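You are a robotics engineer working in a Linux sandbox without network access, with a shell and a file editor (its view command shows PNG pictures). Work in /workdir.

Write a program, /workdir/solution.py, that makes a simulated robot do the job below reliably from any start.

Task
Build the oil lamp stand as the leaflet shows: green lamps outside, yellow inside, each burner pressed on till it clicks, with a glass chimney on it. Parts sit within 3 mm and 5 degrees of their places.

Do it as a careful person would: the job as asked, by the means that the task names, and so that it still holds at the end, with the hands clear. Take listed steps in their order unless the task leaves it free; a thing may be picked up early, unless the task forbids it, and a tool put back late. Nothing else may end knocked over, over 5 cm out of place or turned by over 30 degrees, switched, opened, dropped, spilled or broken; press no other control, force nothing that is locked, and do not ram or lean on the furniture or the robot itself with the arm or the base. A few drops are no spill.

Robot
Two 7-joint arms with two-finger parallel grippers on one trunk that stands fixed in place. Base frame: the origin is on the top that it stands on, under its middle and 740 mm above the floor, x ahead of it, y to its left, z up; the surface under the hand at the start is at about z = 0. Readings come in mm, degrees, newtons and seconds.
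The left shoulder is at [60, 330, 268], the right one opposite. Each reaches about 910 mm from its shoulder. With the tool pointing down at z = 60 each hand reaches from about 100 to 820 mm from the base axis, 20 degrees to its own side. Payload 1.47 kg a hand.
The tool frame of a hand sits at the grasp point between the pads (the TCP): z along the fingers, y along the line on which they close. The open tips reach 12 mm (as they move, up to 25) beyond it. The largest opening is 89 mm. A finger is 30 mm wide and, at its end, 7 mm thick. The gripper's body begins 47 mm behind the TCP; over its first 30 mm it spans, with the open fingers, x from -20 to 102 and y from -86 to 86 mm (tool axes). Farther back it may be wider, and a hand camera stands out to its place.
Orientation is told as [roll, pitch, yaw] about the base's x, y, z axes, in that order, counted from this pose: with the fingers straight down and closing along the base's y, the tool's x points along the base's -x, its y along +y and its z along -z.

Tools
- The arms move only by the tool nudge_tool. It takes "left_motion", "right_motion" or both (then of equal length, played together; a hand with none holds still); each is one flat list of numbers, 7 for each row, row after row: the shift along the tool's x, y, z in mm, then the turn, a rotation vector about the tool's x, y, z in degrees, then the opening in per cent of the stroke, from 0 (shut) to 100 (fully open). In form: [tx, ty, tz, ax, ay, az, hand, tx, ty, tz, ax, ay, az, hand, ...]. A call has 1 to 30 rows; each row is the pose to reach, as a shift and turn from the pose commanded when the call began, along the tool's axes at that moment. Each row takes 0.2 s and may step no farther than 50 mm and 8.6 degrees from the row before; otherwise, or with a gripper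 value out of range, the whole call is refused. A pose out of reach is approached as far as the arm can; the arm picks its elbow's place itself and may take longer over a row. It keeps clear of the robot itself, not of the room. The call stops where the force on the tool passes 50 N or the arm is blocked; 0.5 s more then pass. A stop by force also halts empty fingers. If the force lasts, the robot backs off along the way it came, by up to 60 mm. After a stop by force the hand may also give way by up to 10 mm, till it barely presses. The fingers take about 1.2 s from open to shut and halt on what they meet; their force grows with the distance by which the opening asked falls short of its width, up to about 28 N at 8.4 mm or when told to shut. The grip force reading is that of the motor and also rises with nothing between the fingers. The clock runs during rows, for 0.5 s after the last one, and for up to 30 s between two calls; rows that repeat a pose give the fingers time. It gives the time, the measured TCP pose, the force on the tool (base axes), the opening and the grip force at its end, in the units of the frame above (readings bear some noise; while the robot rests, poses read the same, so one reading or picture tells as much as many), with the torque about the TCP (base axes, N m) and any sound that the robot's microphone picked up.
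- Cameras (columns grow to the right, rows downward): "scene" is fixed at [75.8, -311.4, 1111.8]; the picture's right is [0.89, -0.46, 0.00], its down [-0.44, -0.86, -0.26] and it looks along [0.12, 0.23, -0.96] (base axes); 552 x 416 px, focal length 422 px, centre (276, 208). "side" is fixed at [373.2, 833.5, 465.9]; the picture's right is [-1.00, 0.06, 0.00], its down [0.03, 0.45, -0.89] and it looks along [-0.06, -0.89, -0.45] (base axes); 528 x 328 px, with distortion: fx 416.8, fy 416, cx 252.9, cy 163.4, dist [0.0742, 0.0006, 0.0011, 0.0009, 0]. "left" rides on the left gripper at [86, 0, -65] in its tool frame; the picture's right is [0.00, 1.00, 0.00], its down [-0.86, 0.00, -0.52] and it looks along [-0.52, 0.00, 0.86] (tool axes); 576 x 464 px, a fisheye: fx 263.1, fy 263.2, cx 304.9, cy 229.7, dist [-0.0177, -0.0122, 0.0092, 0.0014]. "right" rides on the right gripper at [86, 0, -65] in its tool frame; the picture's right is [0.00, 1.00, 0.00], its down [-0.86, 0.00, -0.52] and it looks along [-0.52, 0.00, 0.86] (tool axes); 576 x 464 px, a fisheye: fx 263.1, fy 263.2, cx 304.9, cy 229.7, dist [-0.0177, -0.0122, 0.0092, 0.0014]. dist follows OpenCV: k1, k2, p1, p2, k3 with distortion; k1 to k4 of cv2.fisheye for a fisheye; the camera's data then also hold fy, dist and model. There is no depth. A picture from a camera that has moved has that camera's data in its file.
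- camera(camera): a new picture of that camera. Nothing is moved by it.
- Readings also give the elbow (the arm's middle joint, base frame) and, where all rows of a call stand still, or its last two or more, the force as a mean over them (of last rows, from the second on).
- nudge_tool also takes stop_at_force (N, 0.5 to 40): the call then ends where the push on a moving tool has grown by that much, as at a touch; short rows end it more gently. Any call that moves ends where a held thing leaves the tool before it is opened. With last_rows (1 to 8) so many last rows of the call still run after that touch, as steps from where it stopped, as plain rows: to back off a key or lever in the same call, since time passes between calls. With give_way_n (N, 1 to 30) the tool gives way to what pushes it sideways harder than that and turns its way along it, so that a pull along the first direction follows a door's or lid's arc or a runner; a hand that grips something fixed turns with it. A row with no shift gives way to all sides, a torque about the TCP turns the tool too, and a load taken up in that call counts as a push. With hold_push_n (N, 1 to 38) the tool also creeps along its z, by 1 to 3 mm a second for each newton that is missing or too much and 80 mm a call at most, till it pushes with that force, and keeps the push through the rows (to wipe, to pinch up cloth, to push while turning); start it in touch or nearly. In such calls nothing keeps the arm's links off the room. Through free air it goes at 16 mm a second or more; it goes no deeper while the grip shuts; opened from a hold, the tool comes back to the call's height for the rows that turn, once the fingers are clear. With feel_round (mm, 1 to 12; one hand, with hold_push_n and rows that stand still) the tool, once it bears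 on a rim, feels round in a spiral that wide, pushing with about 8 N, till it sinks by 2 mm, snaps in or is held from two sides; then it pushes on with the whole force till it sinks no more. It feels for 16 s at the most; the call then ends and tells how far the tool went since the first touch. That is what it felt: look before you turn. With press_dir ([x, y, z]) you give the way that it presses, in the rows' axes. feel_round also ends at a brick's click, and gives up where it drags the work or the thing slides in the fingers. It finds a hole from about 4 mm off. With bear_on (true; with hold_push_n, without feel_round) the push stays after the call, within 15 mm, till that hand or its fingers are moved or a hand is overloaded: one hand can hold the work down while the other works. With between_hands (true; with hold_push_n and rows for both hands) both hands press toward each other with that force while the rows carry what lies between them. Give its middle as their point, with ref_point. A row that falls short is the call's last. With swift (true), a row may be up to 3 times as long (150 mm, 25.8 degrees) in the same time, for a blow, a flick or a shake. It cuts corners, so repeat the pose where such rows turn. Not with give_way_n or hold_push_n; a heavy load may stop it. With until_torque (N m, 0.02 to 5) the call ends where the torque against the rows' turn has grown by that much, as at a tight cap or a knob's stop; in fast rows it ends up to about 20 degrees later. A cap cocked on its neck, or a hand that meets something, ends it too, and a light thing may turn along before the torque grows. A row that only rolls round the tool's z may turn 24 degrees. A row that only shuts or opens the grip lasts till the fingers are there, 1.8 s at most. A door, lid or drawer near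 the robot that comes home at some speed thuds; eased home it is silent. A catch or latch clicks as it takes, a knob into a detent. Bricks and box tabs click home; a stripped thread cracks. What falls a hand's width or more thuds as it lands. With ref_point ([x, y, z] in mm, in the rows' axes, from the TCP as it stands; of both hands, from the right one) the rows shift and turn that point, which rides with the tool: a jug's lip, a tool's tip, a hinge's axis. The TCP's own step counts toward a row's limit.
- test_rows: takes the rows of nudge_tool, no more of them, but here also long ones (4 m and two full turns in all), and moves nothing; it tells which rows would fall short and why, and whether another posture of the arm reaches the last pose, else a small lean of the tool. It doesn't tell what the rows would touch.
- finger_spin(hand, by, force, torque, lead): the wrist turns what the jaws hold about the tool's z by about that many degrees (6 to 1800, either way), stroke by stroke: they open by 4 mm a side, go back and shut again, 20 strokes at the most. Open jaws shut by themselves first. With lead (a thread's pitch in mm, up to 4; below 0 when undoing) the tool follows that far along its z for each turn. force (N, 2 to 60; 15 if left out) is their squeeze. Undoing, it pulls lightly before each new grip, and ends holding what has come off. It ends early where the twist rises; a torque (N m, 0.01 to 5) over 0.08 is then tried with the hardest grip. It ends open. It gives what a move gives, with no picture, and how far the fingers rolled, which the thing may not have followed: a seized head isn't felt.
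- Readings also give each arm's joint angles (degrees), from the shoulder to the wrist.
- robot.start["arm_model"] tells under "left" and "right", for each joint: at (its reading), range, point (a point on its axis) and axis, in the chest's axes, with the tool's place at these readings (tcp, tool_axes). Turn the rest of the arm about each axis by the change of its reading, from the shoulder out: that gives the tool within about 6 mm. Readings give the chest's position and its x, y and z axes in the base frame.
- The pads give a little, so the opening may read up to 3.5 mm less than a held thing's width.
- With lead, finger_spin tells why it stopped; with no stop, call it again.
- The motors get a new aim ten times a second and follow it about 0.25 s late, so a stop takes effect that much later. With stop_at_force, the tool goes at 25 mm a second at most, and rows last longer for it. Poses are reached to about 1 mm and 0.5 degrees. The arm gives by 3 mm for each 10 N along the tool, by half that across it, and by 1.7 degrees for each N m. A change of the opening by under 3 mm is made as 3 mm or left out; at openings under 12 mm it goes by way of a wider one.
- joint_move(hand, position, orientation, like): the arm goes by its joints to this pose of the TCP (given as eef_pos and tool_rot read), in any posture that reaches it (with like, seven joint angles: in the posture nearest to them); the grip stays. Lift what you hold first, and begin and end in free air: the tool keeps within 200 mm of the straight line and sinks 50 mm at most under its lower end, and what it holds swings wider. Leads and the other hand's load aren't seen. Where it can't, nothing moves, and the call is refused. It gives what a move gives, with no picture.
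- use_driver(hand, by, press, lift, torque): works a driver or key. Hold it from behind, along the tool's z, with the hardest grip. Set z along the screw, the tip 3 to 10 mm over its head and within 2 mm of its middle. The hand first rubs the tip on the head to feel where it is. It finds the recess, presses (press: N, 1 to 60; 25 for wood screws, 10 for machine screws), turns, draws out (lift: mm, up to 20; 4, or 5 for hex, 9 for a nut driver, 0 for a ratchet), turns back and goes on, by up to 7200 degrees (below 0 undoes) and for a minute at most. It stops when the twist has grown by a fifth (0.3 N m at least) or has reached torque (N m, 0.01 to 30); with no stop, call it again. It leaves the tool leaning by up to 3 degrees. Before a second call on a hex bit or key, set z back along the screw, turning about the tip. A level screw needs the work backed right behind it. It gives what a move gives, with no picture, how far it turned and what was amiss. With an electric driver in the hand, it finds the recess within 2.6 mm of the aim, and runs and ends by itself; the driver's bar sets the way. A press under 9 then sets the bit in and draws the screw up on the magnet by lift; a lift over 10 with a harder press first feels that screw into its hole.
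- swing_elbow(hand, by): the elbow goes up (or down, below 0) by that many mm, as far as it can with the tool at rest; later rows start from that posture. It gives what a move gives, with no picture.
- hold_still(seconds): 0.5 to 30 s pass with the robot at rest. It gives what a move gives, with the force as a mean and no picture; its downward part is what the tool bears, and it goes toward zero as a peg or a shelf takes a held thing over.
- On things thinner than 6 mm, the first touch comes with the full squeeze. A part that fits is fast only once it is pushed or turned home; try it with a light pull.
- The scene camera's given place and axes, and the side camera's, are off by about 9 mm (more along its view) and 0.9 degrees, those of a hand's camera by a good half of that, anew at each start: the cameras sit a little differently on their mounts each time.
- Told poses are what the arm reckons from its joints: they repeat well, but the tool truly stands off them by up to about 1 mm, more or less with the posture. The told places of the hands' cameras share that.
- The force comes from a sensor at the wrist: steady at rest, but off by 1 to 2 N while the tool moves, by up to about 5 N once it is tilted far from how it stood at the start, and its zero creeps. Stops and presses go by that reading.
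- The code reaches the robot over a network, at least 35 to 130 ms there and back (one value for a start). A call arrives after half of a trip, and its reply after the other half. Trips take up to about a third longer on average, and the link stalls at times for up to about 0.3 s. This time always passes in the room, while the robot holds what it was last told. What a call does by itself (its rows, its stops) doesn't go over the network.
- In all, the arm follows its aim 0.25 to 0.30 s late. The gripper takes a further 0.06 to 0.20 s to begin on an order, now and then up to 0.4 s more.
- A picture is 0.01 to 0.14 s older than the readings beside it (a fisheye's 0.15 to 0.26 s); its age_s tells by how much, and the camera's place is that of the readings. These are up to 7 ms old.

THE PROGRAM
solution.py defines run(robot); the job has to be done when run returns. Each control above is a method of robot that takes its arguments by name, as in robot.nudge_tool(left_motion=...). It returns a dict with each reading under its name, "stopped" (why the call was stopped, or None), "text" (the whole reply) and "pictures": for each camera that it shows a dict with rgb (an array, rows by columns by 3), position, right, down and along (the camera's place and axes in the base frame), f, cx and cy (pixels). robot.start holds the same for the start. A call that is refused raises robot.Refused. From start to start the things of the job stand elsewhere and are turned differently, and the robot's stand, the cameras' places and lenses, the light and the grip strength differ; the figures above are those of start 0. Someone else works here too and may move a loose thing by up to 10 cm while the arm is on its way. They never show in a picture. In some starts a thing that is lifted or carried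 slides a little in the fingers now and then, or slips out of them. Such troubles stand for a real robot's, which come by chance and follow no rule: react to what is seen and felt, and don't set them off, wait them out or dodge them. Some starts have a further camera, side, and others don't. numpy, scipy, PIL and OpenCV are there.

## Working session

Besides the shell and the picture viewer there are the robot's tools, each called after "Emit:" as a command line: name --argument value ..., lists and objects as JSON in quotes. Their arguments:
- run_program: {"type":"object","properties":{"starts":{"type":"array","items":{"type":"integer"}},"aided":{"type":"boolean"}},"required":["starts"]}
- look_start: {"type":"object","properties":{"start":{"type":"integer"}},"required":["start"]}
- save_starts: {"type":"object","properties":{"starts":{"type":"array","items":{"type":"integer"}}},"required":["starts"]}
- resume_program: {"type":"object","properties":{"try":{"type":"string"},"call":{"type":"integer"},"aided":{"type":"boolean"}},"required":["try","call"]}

Start 0 reads:
clock: 0.0
left_eef_pos: [421.8, 192.1, 263.0]
left_tool_rot: [0.0, 0.0, 0.1]
left_force: [0.0, 0.0, 0.0]
left_ft_torque: [0.0, 0.0, 0.0]
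left_width: 88.7
left_grasp_force: 0.0
left_joint angles: [37.8, -17.8, -15.1, 128.6, -4.9, 68.6, -154.8]
left_elbow: [36.0, 366.0, 563.0]
right_eef_pos: [549.7, -330.4, 262.9]
right_tool_rot: [0.0, 0.0, -0.1]
right_force: [0.0, 0.0, 0.0]
right_ft_torque: [0.0, 0.0, 0.0]
right_width: 88.7
right_grasp_force: 0.0
right_joint angles: [-68.0, 64.8, 108.7, 102.8, -60.8, 100.9, -138.0]
right_elbow: [203.1, -551.0, 408.1]
chest position: [0.1, -0.1, 268.0]
chest axes: [[1.0, 0.0, 0.0], [0.0, 1.0, 0.0], [0.0, 0.0, 1.0]]
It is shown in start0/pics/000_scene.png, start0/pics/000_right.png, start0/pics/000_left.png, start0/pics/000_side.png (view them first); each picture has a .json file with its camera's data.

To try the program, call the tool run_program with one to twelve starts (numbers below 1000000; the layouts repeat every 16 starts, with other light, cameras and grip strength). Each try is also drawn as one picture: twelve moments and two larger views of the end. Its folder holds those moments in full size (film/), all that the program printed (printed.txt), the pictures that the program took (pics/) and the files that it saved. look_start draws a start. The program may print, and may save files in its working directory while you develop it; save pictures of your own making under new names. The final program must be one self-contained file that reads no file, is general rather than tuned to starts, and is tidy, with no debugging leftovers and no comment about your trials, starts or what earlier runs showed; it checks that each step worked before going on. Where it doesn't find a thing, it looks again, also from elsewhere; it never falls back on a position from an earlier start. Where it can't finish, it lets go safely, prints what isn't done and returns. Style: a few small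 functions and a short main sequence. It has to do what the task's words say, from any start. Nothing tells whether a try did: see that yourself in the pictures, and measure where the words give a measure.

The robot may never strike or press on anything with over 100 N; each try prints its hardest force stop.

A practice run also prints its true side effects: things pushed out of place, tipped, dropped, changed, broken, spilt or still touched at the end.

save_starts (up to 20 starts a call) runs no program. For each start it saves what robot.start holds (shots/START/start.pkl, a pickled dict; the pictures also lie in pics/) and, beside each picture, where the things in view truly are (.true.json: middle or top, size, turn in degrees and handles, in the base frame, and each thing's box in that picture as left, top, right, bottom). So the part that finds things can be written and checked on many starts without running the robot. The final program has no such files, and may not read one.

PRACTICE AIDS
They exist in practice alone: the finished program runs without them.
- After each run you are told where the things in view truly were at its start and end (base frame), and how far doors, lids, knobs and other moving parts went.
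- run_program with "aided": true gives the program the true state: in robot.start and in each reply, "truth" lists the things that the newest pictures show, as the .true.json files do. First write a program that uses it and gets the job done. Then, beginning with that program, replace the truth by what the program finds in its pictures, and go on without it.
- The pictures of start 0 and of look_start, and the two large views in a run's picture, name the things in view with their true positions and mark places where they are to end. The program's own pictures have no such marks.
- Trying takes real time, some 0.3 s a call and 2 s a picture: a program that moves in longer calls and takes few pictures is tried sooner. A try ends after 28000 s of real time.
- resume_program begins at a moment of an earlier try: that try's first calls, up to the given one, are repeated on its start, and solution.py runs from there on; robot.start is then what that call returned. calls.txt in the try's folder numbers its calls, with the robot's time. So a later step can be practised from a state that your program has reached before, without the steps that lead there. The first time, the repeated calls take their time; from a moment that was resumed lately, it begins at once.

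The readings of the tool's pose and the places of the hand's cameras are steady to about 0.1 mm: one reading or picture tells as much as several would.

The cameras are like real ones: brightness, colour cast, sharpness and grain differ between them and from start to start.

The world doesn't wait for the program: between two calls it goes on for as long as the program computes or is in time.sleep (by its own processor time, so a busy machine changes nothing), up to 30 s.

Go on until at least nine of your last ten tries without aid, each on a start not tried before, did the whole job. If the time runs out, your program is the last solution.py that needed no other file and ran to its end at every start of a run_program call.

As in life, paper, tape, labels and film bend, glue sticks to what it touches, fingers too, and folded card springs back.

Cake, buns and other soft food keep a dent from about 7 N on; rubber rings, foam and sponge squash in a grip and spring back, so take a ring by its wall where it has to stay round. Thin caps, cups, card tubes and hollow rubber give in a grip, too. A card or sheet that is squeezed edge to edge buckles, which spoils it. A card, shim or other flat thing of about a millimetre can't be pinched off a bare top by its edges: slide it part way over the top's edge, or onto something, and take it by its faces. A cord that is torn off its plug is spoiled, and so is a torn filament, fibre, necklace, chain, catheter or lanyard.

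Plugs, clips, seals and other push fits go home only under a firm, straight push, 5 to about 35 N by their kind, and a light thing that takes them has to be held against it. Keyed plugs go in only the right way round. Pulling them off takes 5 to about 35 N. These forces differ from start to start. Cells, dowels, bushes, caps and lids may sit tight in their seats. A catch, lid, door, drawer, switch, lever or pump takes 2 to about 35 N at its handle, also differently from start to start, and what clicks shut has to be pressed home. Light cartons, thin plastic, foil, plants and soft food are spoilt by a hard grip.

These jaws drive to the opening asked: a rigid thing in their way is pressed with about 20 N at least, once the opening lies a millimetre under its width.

```bash
cd /workdir; ls -laR . | head -50; cat start0/pics/*.json; nproc; python3 -c "import cv2, scipy, numpy; print(cv2.__version__, scipy.__version__, numpy.__version__)"
```

```text
.:
total 16
drwxr-xr-x  4 agent agent 4096 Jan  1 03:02 .
drwxr-xr-x 22 root  root  4096 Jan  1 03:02 ..
drwxr-xr-x  2 agent agent 4096 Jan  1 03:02 pics
drwxr-xr-x  3 agent agent 4096 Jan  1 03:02 start0

./pics:
total 8
drwxr-xr-x 2 agent agent 4096 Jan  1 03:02 .
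drwxr-xr-x 4 agent agent 4096 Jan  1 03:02 ..

./start0:
total 12
drwxr-xr-x 3 agent agent 4096 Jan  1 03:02 .
drwxr-xr-x 4 agent agent 4096 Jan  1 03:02 ..
drwxr-xr-x 2 agent agent 4096 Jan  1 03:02 pics

./start0/pics:
total 1328
drwxr-xr-x 2 agent agent   4096 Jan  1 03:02 .
drwxr-xr-x 3 agent agent   4096 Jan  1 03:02 ..
-rw-r--r-- 1 agent agent    270 Jan  1  1970 000_left.json
-rw-r--r-- 1 agent agent 370493 Jan  1  1970 000_left.png
-rw-r--r-- 1 agent agent    269 Jan  1  1970 000_right.json
-rw-r--r-- 1 agent agent 330739 Jan  1  1970 000_right.png
-rw-r--r-- 1 agent agent    195 Jan  1  1970 000_scene.json
-rw-r--r-- 1 agent agent 359141 Jan  1  1970 000_scene.png
-rw-r--r-- 1 agent agent    272 Jan  1  1970 000_side.json
-rw-r--r-- 1 agent agent 269785 Jan  1  1970 000_side.png
{"position": [333.8, 193.1, 327.8], "right": [-0.0012, 1.0, -0.0004], "down": [0.8554, 0.0012, 0.5179], "along": [0.5179, 0.0003, -0.8554], "f": 263.1, "cx": 304.9, "cy": 229.7, "fy": 263.2, "dist": [-0.0177, -0.0122, 0.0092, 0.0014], "model": "fisheye", "age_s": 0.166}{"position": [463.4, -330.2, 327.7], "right": [0.0016, 1.0, -0.0], "down": [0.8559, -0.0014, 0.5172], "along": [0.5172, -0.0008, -0.8559], "f": 263.1, "cx": 304.9, "cy": 229.7, "fy": 263.2, "dist": [-0.0177, -0.0122, 0.0092, 0.0014], "model": "fisheye", "age_s": 0.225}{"position": [75.8, -311.4, 1111.8], "right": [0.8904, -0.4552, 0.0], "down": [-0.4392, -0.8591, -0.2627], "along": [0.1196, 0.2339, -0.9649], "f": 421.8, "cx": 276.0, "cy": 208.0, "age_s": 0.12}{"position": [373.2, 833.5, 465.9], "right": [-0.9981, 0.0616, 0.0], "down": [0.0275, 0.4455, -0.8949], "along": [-0.0551, -0.8932, -0.4464], "f": 416.8, "cx": 252.9, "cy": 163.4, "fy": 416.0, "dist": [0.0742, 0.0006, 0.0011, 0.0009, 0], "model": "radial", "age_s": 0.086}2
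4.12.0 1.16.1 2.3.5
```

View /workdir/start0/pics/000_scene.png

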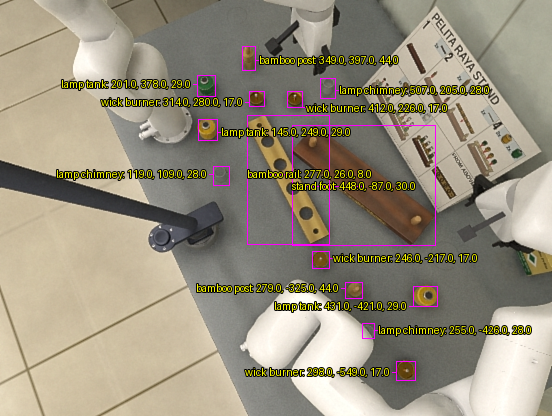

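View /workdir/start0/pics/000_right.png

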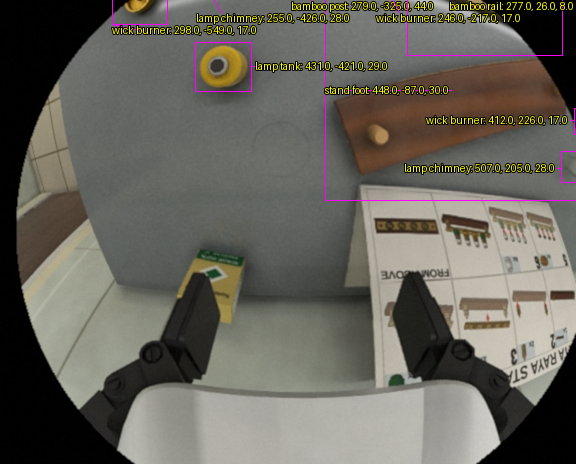

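View /workdir/start0/pics/000_left.png

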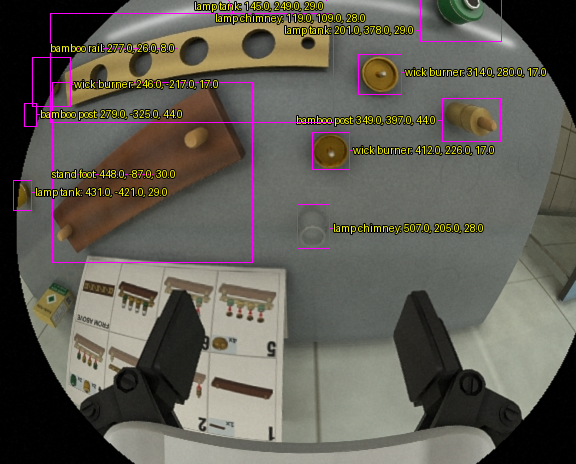

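View /workdir/start0/pics/000_side.png

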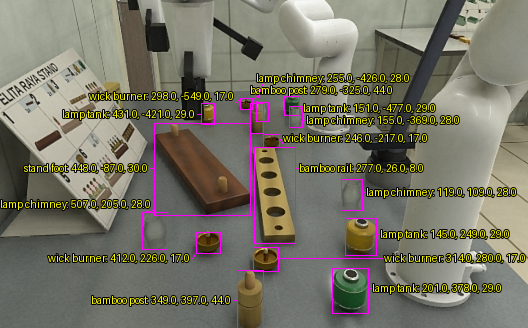

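Emit:
save_starts --starts '[0,1,2,3,4,5,6,7,8,9,10,11,12,13,14,15]'

```text
shots/0: start.pkl, pics/000_scene.true.json, pics/000_right.true.json, pics/000_left.true.json, pics/000_side.true.json
shots/1: start.pkl, pics/000_scene.true.json, pics/000_right.true.json, pics/000_left.true.json, pics/000_side.true.json
shots/2: start.pkl, pics/000_scene.true.json, pics/000_right.true.json, pics/000_left.true.json, pics/000_side.true.json
shots/3: start.pkl, pics/000_scene.true.json, pics/000_right.true.json, pics/000_left.true.json, pics/000_side.true.json
shots/4: start.pkl, pics/000_scene.true.json, pics/000_right.true.json, pics/000_left.true.json, pics/000_side.true.json
shots/5: start.pkl, pics/000_scene.true.json, pics/000_right.true.json, pics/000_left.true.json, pics/000_side.true.json
shots/6: start.pkl, pics/000_scene.true.json, pics/000_right.true.json, pics/000_left.true.json, pics/000_side.true.json
shots/7: start.pkl, pics/000_scene.true.json, pics/000_right.true.json, pics/000_left.true.json, pics/000_side.true.json
shots/8: start.pkl, pics/000_scene.true.json, pics/000_right.true.json, pics/000_left.true.json, pics/000_side.true.json
shots/9: start.pkl, pics/000_scene.true.json, pics/000_right.true.json, pics/000_left.true.json, pics/000_side.true.json
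shots/10: start.pkl, pics/000_scene.true.json, pics/000_right.true.json, pics/000_left.true.json, pics/000_side.true.json
shots/11: start.pkl, pics/000_scene.true.json, pics/000_right.true.json, pics/000_left.true.json, pics/000_side.true.json
shots/12: start.pkl, pics/000_scene.true.json, pics/000_right.true.json, pics/000_left.true.json, pics/000_side.true.json
shots/13: start.pkl, pics/000_scene.true.json, pics/000_right.true.json, pics/000_left.true.json, pics/000_side.true.json
shots/14: start.pkl, pics/000_scene.true.json, pics/000_right.true.json, pics/000_left.true.json, pics/000_side.true.json
shots/15: start.pkl, pics/000_scene.true.json, pics/000_right.true.json, pics/000_left.true.json, pics/000_side.true.json
```

```bash
cd /workdir; ls -R shots/0; cat shots/0/pics/000_side.true.json; echo; python3 -c "
import pickle
s=pickle.load(open('shots/0/start.pkl','rb'))
for k,v in s.items():
    if k=='pictures':
        for c,p in v.items(): print(c,{a:(b if a!='rgb' else b.shape) for a,b in p.items()})
    else: print(k,v)
"
```

```text
shots/0:
pics
start.pkl

shots/0/pics:
000_left.json
000_left.png
000_left.true.json
000_right.json
000_right.png
000_right.true.json
000_scene.json
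000_scene.png
000_scene.true.json
000_side.json
000_side.png
000_side.true.json
{"time_s": 0.0, "things": [{"name": "stand foot", "centre": [448.0, -87.0, 30.0], "size": [410.0, 100.0, 59.0], "yaw": -68.0, "tilt": 0, "foot_top_z": [0.0, 59.0], "box": [154, 123, 250, 215]}, {"name": "bamboo post", "centre": [349.0, 397.0, 44.0], "size": [35.0, 35.0, 87.0], "yaw": 100.0, "tilt": 0, "foot_top_z": [0.0, 87.0], "box": [237, 270, 263, 329]}, {"name": "bamboo post", "centre": [279.0, -325.0, 44.0], "size": [35.0, 35.0, 87.0], "yaw": -121.0, "tilt": 0, "foot_top_z": [0.0, 87.0], "box": [250, 103, 263, 133]}, {"name": "bamboo rail", "centre": [277.0, 26.0, 8.0], "size": [390.0, 56.0, 16.0], "yaw": -91.0, "tilt": 0, "foot_top_z": [0.0, 16.0], "box": [254, 147, 295, 243]}, {"name": "lamp tank", "centre": [151.0, -477.0, 29.0], "size": [48.0, 48.0, 58.0], "yaw": 70.0, "tilt": 0, "foot_top_z": [0.0, 58.0], "box": [284, 96, 299, 115]}, {"name": "lamp chimney", "centre": [255.0, -426.0, 28.0], "size": [41.0, 39.0, 56.0], "yaw": -115.0, "tilt": 0, "foot_top_z": [0.0, 56.0], "box": [256, 102, 268, 121]}, {"name": "lamp tank", "centre": [145.0, 249.0, 29.0], "size": [48.0, 48.0, 58.0], "yaw": -102.0, "tilt": 0, "foot_top_z": [0.0, 58.0], "box": [345, 218, 376, 255]}, {"name": "lamp chimney", "centre": [507.0, 205.0, 28.0], "size": [41.0, 39.0, 56.0], "yaw": 27.0, "tilt": 0, "foot_top_z": [0.0, 56.0], "box": [142, 212, 167, 249]}, {"name": "lamp tank", "centre": [431.0, -421.0, 29.0], "size": [48.0, 48.0, 58.0], "yaw": 63.0, "tilt": 0, "foot_top_z": [0.0, 58.0], "box": [201, 103, 214, 124]}, {"name": "lamp chimney", "centre": [119.0, 109.0, 28.0], "size": [41.0, 39.0, 56.0], "yaw": -103.0, "tilt": 0, "foot_top_z": [0.0, 56.0], "box": [341, 179, 362, 210]}, {"name": "lamp tank", "centre": [201.0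, 378.0, 29.0], "size": [48.0, 48.0, 58.0], "yaw": -53.0, "tilt": 0, "foot_top_z": [0.0, 58.0], "box": [332, 268, 368, 313]}, {"name": "lamp chimney", "centre": [155.0, -369.0, 28.0], "size": [41.0, 39.0, 56.0], "yaw": 138.0, "tilt": 0, "foot_top_z": [0.0, 56.0], "box": [289, 106, 302, 127]}, {"name": "wick burner", "centre": [412.0, 226.0, 17.0], "size": [44.0, 44.0, 33.0], "yaw": -140.0, "tilt": 0, "foot_top_z": [0.0, 33.0], "box": [196, 232, 220, 253]}, {"name": "wick burner", "centre": [246.0, -217.0, 17.0], "size": [44.0, 44.0, 33.0], "yaw": 60.0, "tilt": 0, "foot_top_z": [0.0, 33.0], "box": [263, 134, 279, 147]}, {"name": "wick burner", "centre": [314.0, 280.0, 17.0], "size": [44.0, 44.0, 33.0], "yaw": 124.0, "tilt": 0, "foot_top_z": [0.0, 33.0], "box": [253, 247, 278, 271]}, {"name": "wick burner", "centre": [298.0, -549.0, 17.0], "size": [44.0, 44.0, 33.0], "yaw": 24.0, "tilt": 0, "foot_top_z": [0.0, 33.0], "box": [240, 98, 252, 109]}]}
stopped None
text clock: 0.0
left_eef_pos: [421.8, 192.1, 263.0]
left_tool_rot: [0.0, 0.0, 0.1]
left_force: [0.0, 0.0, 0.0]
left_ft_torque: [0.0, 0.0, 0.0]
left_width: 88.7
left_grasp_force: 0.0
left_joint angles: [37.8, -17.8, -15.1, 128.6, -4.9, 68.6, -154.8]
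left_elbow: [36.0, 366.0, 563.0]
right_eef_pos: [549.7, -330.4, 262.9]
right_tool_rot: [0.0, 0.0, -0.1]
right_force: [0.0, 0.0, 0.0]
right_ft_torque: [0.0, 0.0, 0.0]
right_width: 88.7
right_grasp_force: 0.0
right_joint angles: [-68.0, 64.8, 108.7, 102.8, -60.8, 100.9, -138.0]
right_elbow: [203.1, -551.0, 408.1]
chest position: [0.1, -0.1, 268.0]
chest axes: [[1.0, 0.0, 0.0], [0.0, 1.0, 0.0], [0.0, 0.0, 1.0]]
clock 0.0
left_eef_pos [421.8, 192.1, 263.0]
left_tool_rot [0.0, 0.0, 0.1]
left_force [0.0, 0.0, 0.0]
left_ft_torque [0.0, 0.0, 0.0]
left_width 88.7
left_grasp_force 0.0
left_joint angles [37.8, -17.8, -15.1, 128.6, -4.9, 68.6, -154.8]
left_elbow [36.0, 366.0, 563.0]
right_eef_pos [549.7, -330.4, 262.9]
right_tool_rot [0.0, 0.0, -0.1]
right_force [0.0, 0.0, 0.0]
right_ft_torque [0.0, 0.0, 0.0]
right_width 88.7
right_grasp_force 0.0
right_joint angles [-68.0, 64.8, 108.7, 102.8, -60.8, 100.9, -138.0]
right_elbow [203.1, -551.0, 408.1]
chest position [0.1, -0.1, 268.0]
chest axes [[1.0, 0.0, 0.0], [0.0, 1.0, 0.0], [0.0, 0.0, 1.0]]
scene {'position': array([  75.8, -311.4, 1111.8]), 'right': array([ 0.8904, -0.4552,  0.    ]), 'down': array([-0.4392, -0.8591, -0.2627]), 'along': array([ 0.1196,  0.2339, -0.9649]), 'f': 421.8, 'cx': 276.0, 'cy': 208.0, 'age_s': 0.12, 'rgb': (416, 552, 3)}
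right {'position': array([ 463.4, -330.2,  327.7]), 'right': array([ 0.0016,  1.    , -0.    ]), 'down': array([ 0.8559, -0.0014,  0.5172]), 'along': array([ 5.172e-01, -8.000e-04, -8.559e-01]), 'f': 263.1, 'cx': 304.9, 'cy': 229.7, 'fy': 263.2, 'dist': array([-0.0177, -0.0122,  0.0092,  0.0014]), 'model': 'fisheye', 'age_s': 0.225, 'rgb': (464, 576, 3)}
left {'position': array([333.8, 193.1, 327.8]), 'right': array([-1.2e-03,  1.0e+00, -4.0e-04]), 'down': array([0.8554, 0.0012, 0.5179]), 'along': array([ 5.179e-01,  3.000e-04, -8.554e-01]), 'f': 263.1, 'cx': 304.9, 'cy': 229.7, 'fy': 263.2, 'dist': array([-0.0177, -0.0122,  0.0092,  0.0014]), 'model': 'fisheye', 'age_s': 0.166, 'rgb': (464, 576, 3)}
side {'position': array([373.2, 833.5, 465.9]), 'right': array([-0.9981,  0.0616,  0.    ]), 'down': array([ 0.0275,  0.4455, -0.8949]), 'along': array([-0.0551, -0.8932, -0.4464]), 'f': 416.8, 'cx': 252.9, 'cy': 163.4, 'fy': 416.0, 'dist': array([0.0742, 0.0006, 0.0011, 0.0009, 0.    ]), 'model': 'radial', 'age_s': 0.086, 'rgb': (328, 528, 3)}
arm_model {'left': {'at': [37.82, -17.78, -15.12, 128.62, -4.92, 68.61, -154.76], 'range': [[-175.0, 175.0], [-116.0, 118.0], [-175.0, 175.0], [-3.0, 181.0], [-175.0, 175.0], [-95.0, 178.0], [-175.0, 175.0]], 'point': [[60.0, 330.0, 0.0], [60.0, 330.0, 0.0], [-10.7, 384.9, 279.0], [35.8, 366.1, 294.5], [352.8, 224.4, 241.7], [352.8, 224.4, 241.7], [421.6, 192.1, 144.8]], 'axis': [[0.0, 0.0, -1.0], [0.6132, 0.7899, 0.0], [0.2412, -0.1873, -0.9522], [0.3957, 0.9149, -0.0797], [-0.8429, 0.3963, 0.364], [0.4256, 0.9049, 0.0002], [-0.0008, 0.0001, 1.0]], 'slides': [False, False, False, False, False, False, False], 'tcp': [421.8, 192.0, -5.0], 'tool_axes': [[-1.0, -0.0009, -0.0008], [-0.0009, 1.0, -0.0001], [0.0008, -0.0001, -1.0]]}, 'right':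 {'at': [-67.99, 64.84, 108.73, 102.8, -60.8, 100.9, -138.02], 'range': [[-175.0, 175.0], [-116.0, 118.0], [-175.0, 175.0], [-3.0, 181.0], [-175.0, 175.0], [-95.0, 178.0], [-175.0, 175.0]], 'point': [[60.0, -330.0, 0.0], [60.0, -330.0, 0.0], [159.4, -575.9, 124.6], [202.8, -550.6, 139.9], [493.0, -381.2, 241.8], [493.0, -381.2, 241.8], [549.6, -330.4, 144.8]], 'axis': [[0.0, 0.0, 1.0], [0.9271, 0.3748, 0.0], [0.3393, -0.8391, 0.4252], [-0.4487, 0.2529, 0.8572], [0.7311, 0.6556, 0.1892], [-0.6676, 0.7445, 0.0], [0.0001, 0.0001, -1.0]], 'slides': [False, False, False, False, False, False, False], 'tcp': [549.6, -330.4, -5.0], 'tool_axes': [[-1.0, 0.0018, -0.0001], [0.0018, 1.0, 0.0001], [0.0001, 0.0001, -1.0]]}}
```

```bash
cd /workdir; mkdir -p v; cat > mont.py <<'E'
import sys,cv2,numpy as np
def mont(ims,cols,out,scale=1):
    ims=[cv2.resize(i,None,fx=scale,fy=scale,interpolation=cv2.INTER_CUBIC) if scale!=1 else i for i in ims]
    h=max(i.shape[0] for i in ims);w=max(i.shape[1] for i in ims)
    rows=(len(ims)+cols-1)//cols
    M=np.zeros((rows*h,cols*w,3),np.uint8)
    for k,i in enumerate(ims):
        M[k//cols*h:k//cols*h+i.shape[0],k%cols*w:k%cols*w+i.shape[1]]=i
    cv2.imwrite(out,M)
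if __name__=='__main__':
    mont([cv2.imread(f) for f in sys.argv[4:]],int(sys.argv[2]),sys.argv[1],float(sys.argv[3]))
E
python3 mont.py v/a.png 3 1 shots/{0,1,2,3,4,5,6,7,8}/pics/000_scene.png; python3 mont.py v/b.png 3 1 shots/{9,10,11,12,13,14,15}/pics/000_scene.png
python3 - <<'E'
import json,pickle,glob
for s in range(16):
    T={}
    for f in glob.glob(f'shots/{s}/pics/*.true.json'):
        for t in json.load(open(f))['things']:
            T[(t['name'],tuple(t['centre']))]=t
    st=pickle.load(open(f'shots/{s}/start.pkl','rb'))
    print(s,len(T),st['left_eef_pos'],st['left_tool_rot'],st['right_eef_pos'],st['right_tool_rot'],st['chest position'],list(st['pictures']))
    for n in sorted(set(k[0] for k in T)):
        L=[t for k,t in T.items() if k[0]==n]
        print('   ',n,L[0]['size'],[(int(t['centre'][0]),int(t['centre'][1]))+((t['yaw'],) if n in('stand foot','bamboo rail') else ())+(('tilt',t['tilt']) if t['tilt'] else ()) for t in L])
E
```

```text
0 16 [421.8, 192.1, 263.0] [0.0, 0.0, 0.1] [549.7, -330.4, 262.9] [0.0, 0.0, -0.1] [0.1, -0.1, 268.0] ['scene', 'right', 'left', 'side']
    bamboo post [35.0, 35.0, 87.0] [(349, 397), (279, -325)]
    bamboo rail [390.0, 56.0, 16.0] [(277, 26, -91.0)]
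    lamp chimney [41.0, 39.0, 56.0] [(255, -426), (507, 205), (119, 109), (155, -369)]
    lamp tank [48.0, 48.0, 58.0] [(151, -477), (145, 249), (431, -421), (201, 378)]
    stand foot [410.0, 100.0, 59.0] [(448, -87, -68.0)]
    wick burner [44.0, 44.0, 33.0] [(412, 226), (246, -217), (314, 280), (298, -549)]
1 16 [419.5, 195.6, 275.9] [0.1, 0.0, -0.1] [363.5, -145.1, 330.7] [0.0, 0.0, 0.0] [0.0, 0.1, 268.0] ['scene', 'right', 'left', 'side']
    bamboo post [35.0, 35.0, 87.0] [(516, -48), (138, -432)]
    bamboo rail [390.0, 56.0, 16.0] [(189, 12, -99.0)]
    lamp chimney [41.0, 39.0, 56.0] [(164, -250), (361, 413), (497, 135), (556, -298)]
    lamp tank [48.0, 48.0, 58.0] [(255, -300), (200, 272), (324, -377), (396, 319)]
    stand foot [410.0, 100.0, 59.0] [(386, -16, -84.0)]
    wick burner [44.0, 44.0, 33.0] [(524, 22), (519, -157), (260, 368), (441, -332)]
2 16 [420.2, 483.6, 303.5] [-0.1, 0.0, 0.0] [462.2, 13.1, 280.7] [0.1, 0.0, 0.0] [-0.1, 0.0, 268.0] ['scene', 'right', 'left', 'side']
    bamboo post [35.0, 35.0, 87.0] [(547, 433), (279, -121)]
    bamboo rail [390.0, 56.0, 16.0] [(294, 127, -91.0)]
    lamp chimney [41.0, 39.0, 56.0] [(494, -221), (211, 380), (122, 170), (86, -224)]
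    lamp tank [48.0, 48.0, 58.0] [(514, -316), (470, 293), (176, -24), (389, 600)]
    stand foot [410.0, 100.0, 59.0] [(431, 32, -84.0)]
    wick burner [44.0, 44.0, 33.0] [(474, 489), (175, -404), (345, 441), (99, -121)]
3 16 [462.2, 22.6, 343.6] [0.0, 0.0, -0.1] [383.9, -258.4, 325.8] [0.0, 0.0, 0.0] [0.2, -0.2, 268.1] ['scene', 'right', 'left', 'side']
    bamboo post [35.0, 35.0, 87.0] [(285, -110), (411, -617)]
    bamboo rail [390.0, 56.0, 16.0] [(192, -264, -89.0)]
    lamp chimney [41.0, 39.0, 56.0] [(115, -462), (559, 54), (324, 191), (155, -601)]
    lamp tank [48.0, 48.0, 58.0] [(228, -509), (413, 163), (425, -523), (536, -69)]
    stand foot [410.0, 100.0, 59.0] [(417, -248, -91.0)]
    wick burner [44.0, 44.0, 33.0] [(208, 27), (351, -506), (185, 100), (511, -282)]
4 16 [406.8, 364.9, 341.5] [0.0, 0.0, 0.0] [461.6, 33.6, 302.3] [0.1, 0.0, 0.1] [0.1, -0.1, 268.0] ['scene', 'right', 'left', 'side']
    bamboo post [35.0, 35.0, 87.0] [(771, 498), (312, -233)]
    bamboo rail [390.0, 56.0, 16.0] [(319, 239, -131.0)]
    lamp chimney [41.0, 39.0, 56.0] [(103, 107), (592, 314), (479, 426), (134, 29)]
    lamp tank [48.0, 48.0, 58.0] [(29, -104), (708, 202), (-42, -154), (623, 436)]
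    stand foot [410.0, 100.0, 59.0] [(426, 74, 69.0)]
    wick burner [44.0, 44.0, 33.0] [(430, 517), (225, -204), (178, 274), (196, -288)]
5 16 [371.4, 276.2, 306.5] [0.0, 0.0, 0.0] [493.7, -94.9, 248.3] [0.0, 0.0, 0.1] [0.1, -0.0, 268.0] ['scene', 'right', 'left', 'side']
    bamboo post [35.0, 35.0, 87.0] [(109, 243), (511, -159)]
    bamboo rail [390.0, 56.0, 16.0] [(178, -15, -101.0)]
    lamp chimney [41.0, 39.0, 56.0] [(253, -505), (526, -41), (191, 301), (408, -375)]
    lamp tank [48.0, 48.0, 58.0] [(419, -500), (371, 480), (175, -274), (484, 429)]
    stand foot [410.0, 100.0, 59.0] [(397, -57, -92.0)]
    wick burner [44.0, 44.0, 33.0] [(474, 279), (565, -434), (256, 386), (502, -247)]
6 16 [359.6, 155.2, 354.2] [0.0, 0.0, 0.0] [402.8, -227.7, 301.6] [-0.1, 0.0, 0.0] [-0.1, -0.1, 268.0] ['scene', 'right', 'left', 'side']
    bamboo post [35.0, 35.0, 87.0] [(476, 151), (440, -458)]
    bamboo rail [390.0, 56.0, 16.0] [(205, 2, -91.0)]
    lamp chimney [41.0, 39.0, 56.0] [(190, -250), (566, 321), (349, 334), (341, -330)]
    lamp tank [48.0, 48.0, 58.0] [(121, -76), (79, 68), (457, -125), (-10, 213)]
    stand foot [410.0, 100.0, 59.0] [(327, -17, 90.0)]
    wick burner [44.0, 44.0, 33.0] [(469, 15), (470, -280), (270, 355), (294, -488)]
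7 16 [361.6, 149.3, 343.6] [-0.1, 0.0, -0.1] [361.7, -149.2, 344.1] [0.0, 0.1, -0.1] [0.2, 0.0, 268.0] ['scene', 'right', 'left', 'side']
    bamboo post [35.0, 35.0, 87.0] [(407, 264), (486, -169)]
    bamboo rail [390.0, 56.0, 16.0] [(202, -104, 76.0)]
    lamp chimney [41.0, 39.0, 56.0] [(226, -369), (326, 212), (494, 143), (294, -531)]
    lamp tank [48.0, 48.0, 58.0] [(285, -443), (231, 335), (622, -431), (497, 299)]
    stand foot [410.0, 100.0, 59.0] [(368, -123, -92.0)]
    wick burner [44.0, 44.0, 33.0] [(88, 123), (479, -639), (184, 165), (490, -446)]
8 16 [426.8, 308.6, 269.6] [0.0, 0.0, 0.1] [498.6, 10.6, 296.4] [0.0, -0.1, -0.1] [0.2, -0.2, 268.2] ['scene', 'right', 'left', 'side']
    bamboo post [35.0, 35.0, 87.0] [(477, 221), (502, -52)]
    bamboo rail [390.0, 56.0, 16.0] [(201, 13, 90.0)]
    lamp chimney [41.0, 39.0, 56.0] [(361, -271), (567, 268), (155, 263), (505, -225)]
    lamp tank [48.0, 48.0, 58.0] [(282, -268), (346, 511), (500, -153), (257, 297)]
    stand foot [410.0, 100.0, 59.0] [(354, 9, -86.0)]
    wick burner [44.0, 44.0, 33.0] [(431, 368), (313, -377), (251, 416), (537, -374)]
9 16 [399.1, 233.8, 311.9] [0.0, 0.0, 0.0] [453.6, -92.2, 244.7] [0.0, 0.0, 0.0] [-0.0, -0.0, 268.1] ['scene', 'right', 'left', 'side']
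    bamboo post [35.0, 35.0, 87.0] [(532, -36), (509, -456)]
    bamboo rail [390.0, 56.0, 16.0] [(293, -68, -88.0)]
    lamp chimney [41.0, 39.0, 56.0] [(539, -229), (496, 280), (239, 204), (287, -331)]
    lamp tank [48.0, 48.0, 58.0] [(439, -359), (397, 361), (186, -342), (207, 27)]
    stand foot [410.0, 100.0, 59.0] [(399, -63, -92.0)]
    wick burner [44.0, 44.0, 33.0] [(342, 450), (84, -172), (355, 221), (225, -566)]
10 16 [347.0, 529.4, 355.2] [-0.2, 0.0, -0.1] [383.9, 76.7, 314.1] [0.0, 0.0, 0.0] [-0.1, -0.0, 268.1] ['scene', 'right', 'left', 'side']
    bamboo post [35.0, 35.0, 87.0] [(368, 450), (537, 101)]
    bamboo rail [390.0, 56.0, 16.0] [(266, 78, -89.0)]
    lamp chimney [41.0, 39.0, 56.0] [(234, -234), (575, 396), (478, 472), (300, -385)]
    lamp tank [48.0, 48.0, 58.0] [(178, -93), (194, 295), (354, -265), (193, 113)]
    stand foot [410.0, 100.0, 59.0] [(416, 165, -99.0)]
    wick burner [44.0, 44.0, 33.0] [(202, 556), (511, -103), (205, 411), (370, -358)]
11 16 [343.3, 506.2, 290.1] [0.0, 0.0, 0.0] [462.0, 15.6, 348.6] [0.0, -0.1, 0.0] [-0.0, -0.0, 267.8] ['scene', 'right', 'left', 'side']
    bamboo post [35.0, 35.0, 87.0] [(346, 629), (538, 85)]
    bamboo rail [390.0, 56.0, 16.0] [(271, 170, -90.0)]
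    lamp chimney [41.0, 39.0, 56.0] [(280, -253), (367, 705), (486, 563), (148, 190)]
    lamp tank [48.0, 48.0, 58.0] [(116, -122), (251, 422), (508, 232), (172, 418)]
    stand foot [410.0, 100.0, 59.0] [(394, 216, 90.0)]
    wick burner [44.0, 44.0, 33.0] [(396, 487), (142, 81), (136, 565), (349, -94)]
12 16 [414.6, 206.7, 278.3] [0.0, 0.0, 0.1] [443.7, -131.1, 249.1] [0.0, 0.0, 0.0] [0.0, -0.0, 267.8] ['scene', 'right', 'left', 'side']
    bamboo post [35.0, 35.0, 87.0] [(216, 369), (183, -243)]
    bamboo rail [390.0, 56.0, 16.0] [(261, -57, -95.0)]
    lamp chimney [41.0, 39.0, 56.0] [(547, -506), (472, 443), (279, 436), (206, -369)]
    lamp tank [48.0, 48.0, 58.0] [(222, -511), (477, 242), (362, -103), (283, 224)]
    stand foot [410.0, 100.0, 59.0] [(494, -75, -98.0)]
    wick burner [44.0, 44.0, 33.0] [(164, 100), (166, -108), (311, 331), (564, -367)]
13 16 [407.1, 482.8, 323.0] [0.1, 0.0, 0.1] [497.9, 9.5, 301.1] [0.0, 0.0, -0.1] [0.0, 0.0, 268.1] ['scene', 'right', 'left', 'side']
    bamboo post [35.0, 35.0, 87.0] [(387, 169), (389, -206)]
    bamboo rail [390.0, 56.0, 16.0] [(278, 56, 93.0)]
    lamp chimney [41.0, 39.0, 56.0] [(431, -272), (603, 324), (190, 444), (58, -138)]
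    lamp tank [48.0, 48.0, 58.0] [(401, -3), (472, 333), (285, -262), (300, 299)]
    stand foot [410.0, 100.0, 59.0] [(503, 41, 88.0)]
    wick burner [44.0, 44.0, 33.0] [(319, 553), (186, -245), (178, 317), (393, -365)]
14 16 [408.4, 218.0, 256.4] [0.0, 0.0, 0.0] [422.9, -188.8, 306.4] [0.0, -0.1, 0.0] [0.1, 0.0, 267.9] ['scene', 'right', 'left', 'side']
    bamboo post [35.0, 35.0, 87.0] [(510, 0), (528, -149)]
    bamboo rail [390.0, 56.0, 16.0] [(284, 2, -87.0)]
    lamp chimney [41.0, 39.0, 56.0] [(374, -580), (234, 447), (442, 428), (223, -320)]
    lamp tank [48.0, 48.0, 58.0] [(137, -81), (141, 75), (446, -429), (477, 216)]
    stand foot [410.0, 100.0, 59.0] [(406, -84, -88.0)]
    wick burner [44.0, 44.0, 33.0] [(179, -10), (530, -70), (123, 166), (534, -295)]
15 16 [367.0, 510.9, 316.8] [-0.2, -0.1, 0.0] [454.0, 89.3, 293.9] [0.0, 0.0, 0.0] [-0.0, 0.0, 268.1] ['scene', 'right', 'left', 'side']
    bamboo post [35.0, 35.0, 87.0] [(106, 234), (438, -9)]
    bamboo rail [390.0, 56.0, 16.0] [(265, 223, -86.0)]
    lamp chimney [41.0, 39.0, 56.0] [(259, -188), (392, 672), (487, 350), (151, 136)]
    lamp tank [48.0, 48.0, 58.0] [(346, -244), (156, 538), (296, -53), (106, 653)]
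    stand foot [410.0, 100.0, 59.0] [(388, 259, -89.0)]
    wick burner [44.0, 44.0, 33.0] [(333, 518), (500, 76), (312, 735), (178, -43)]
```

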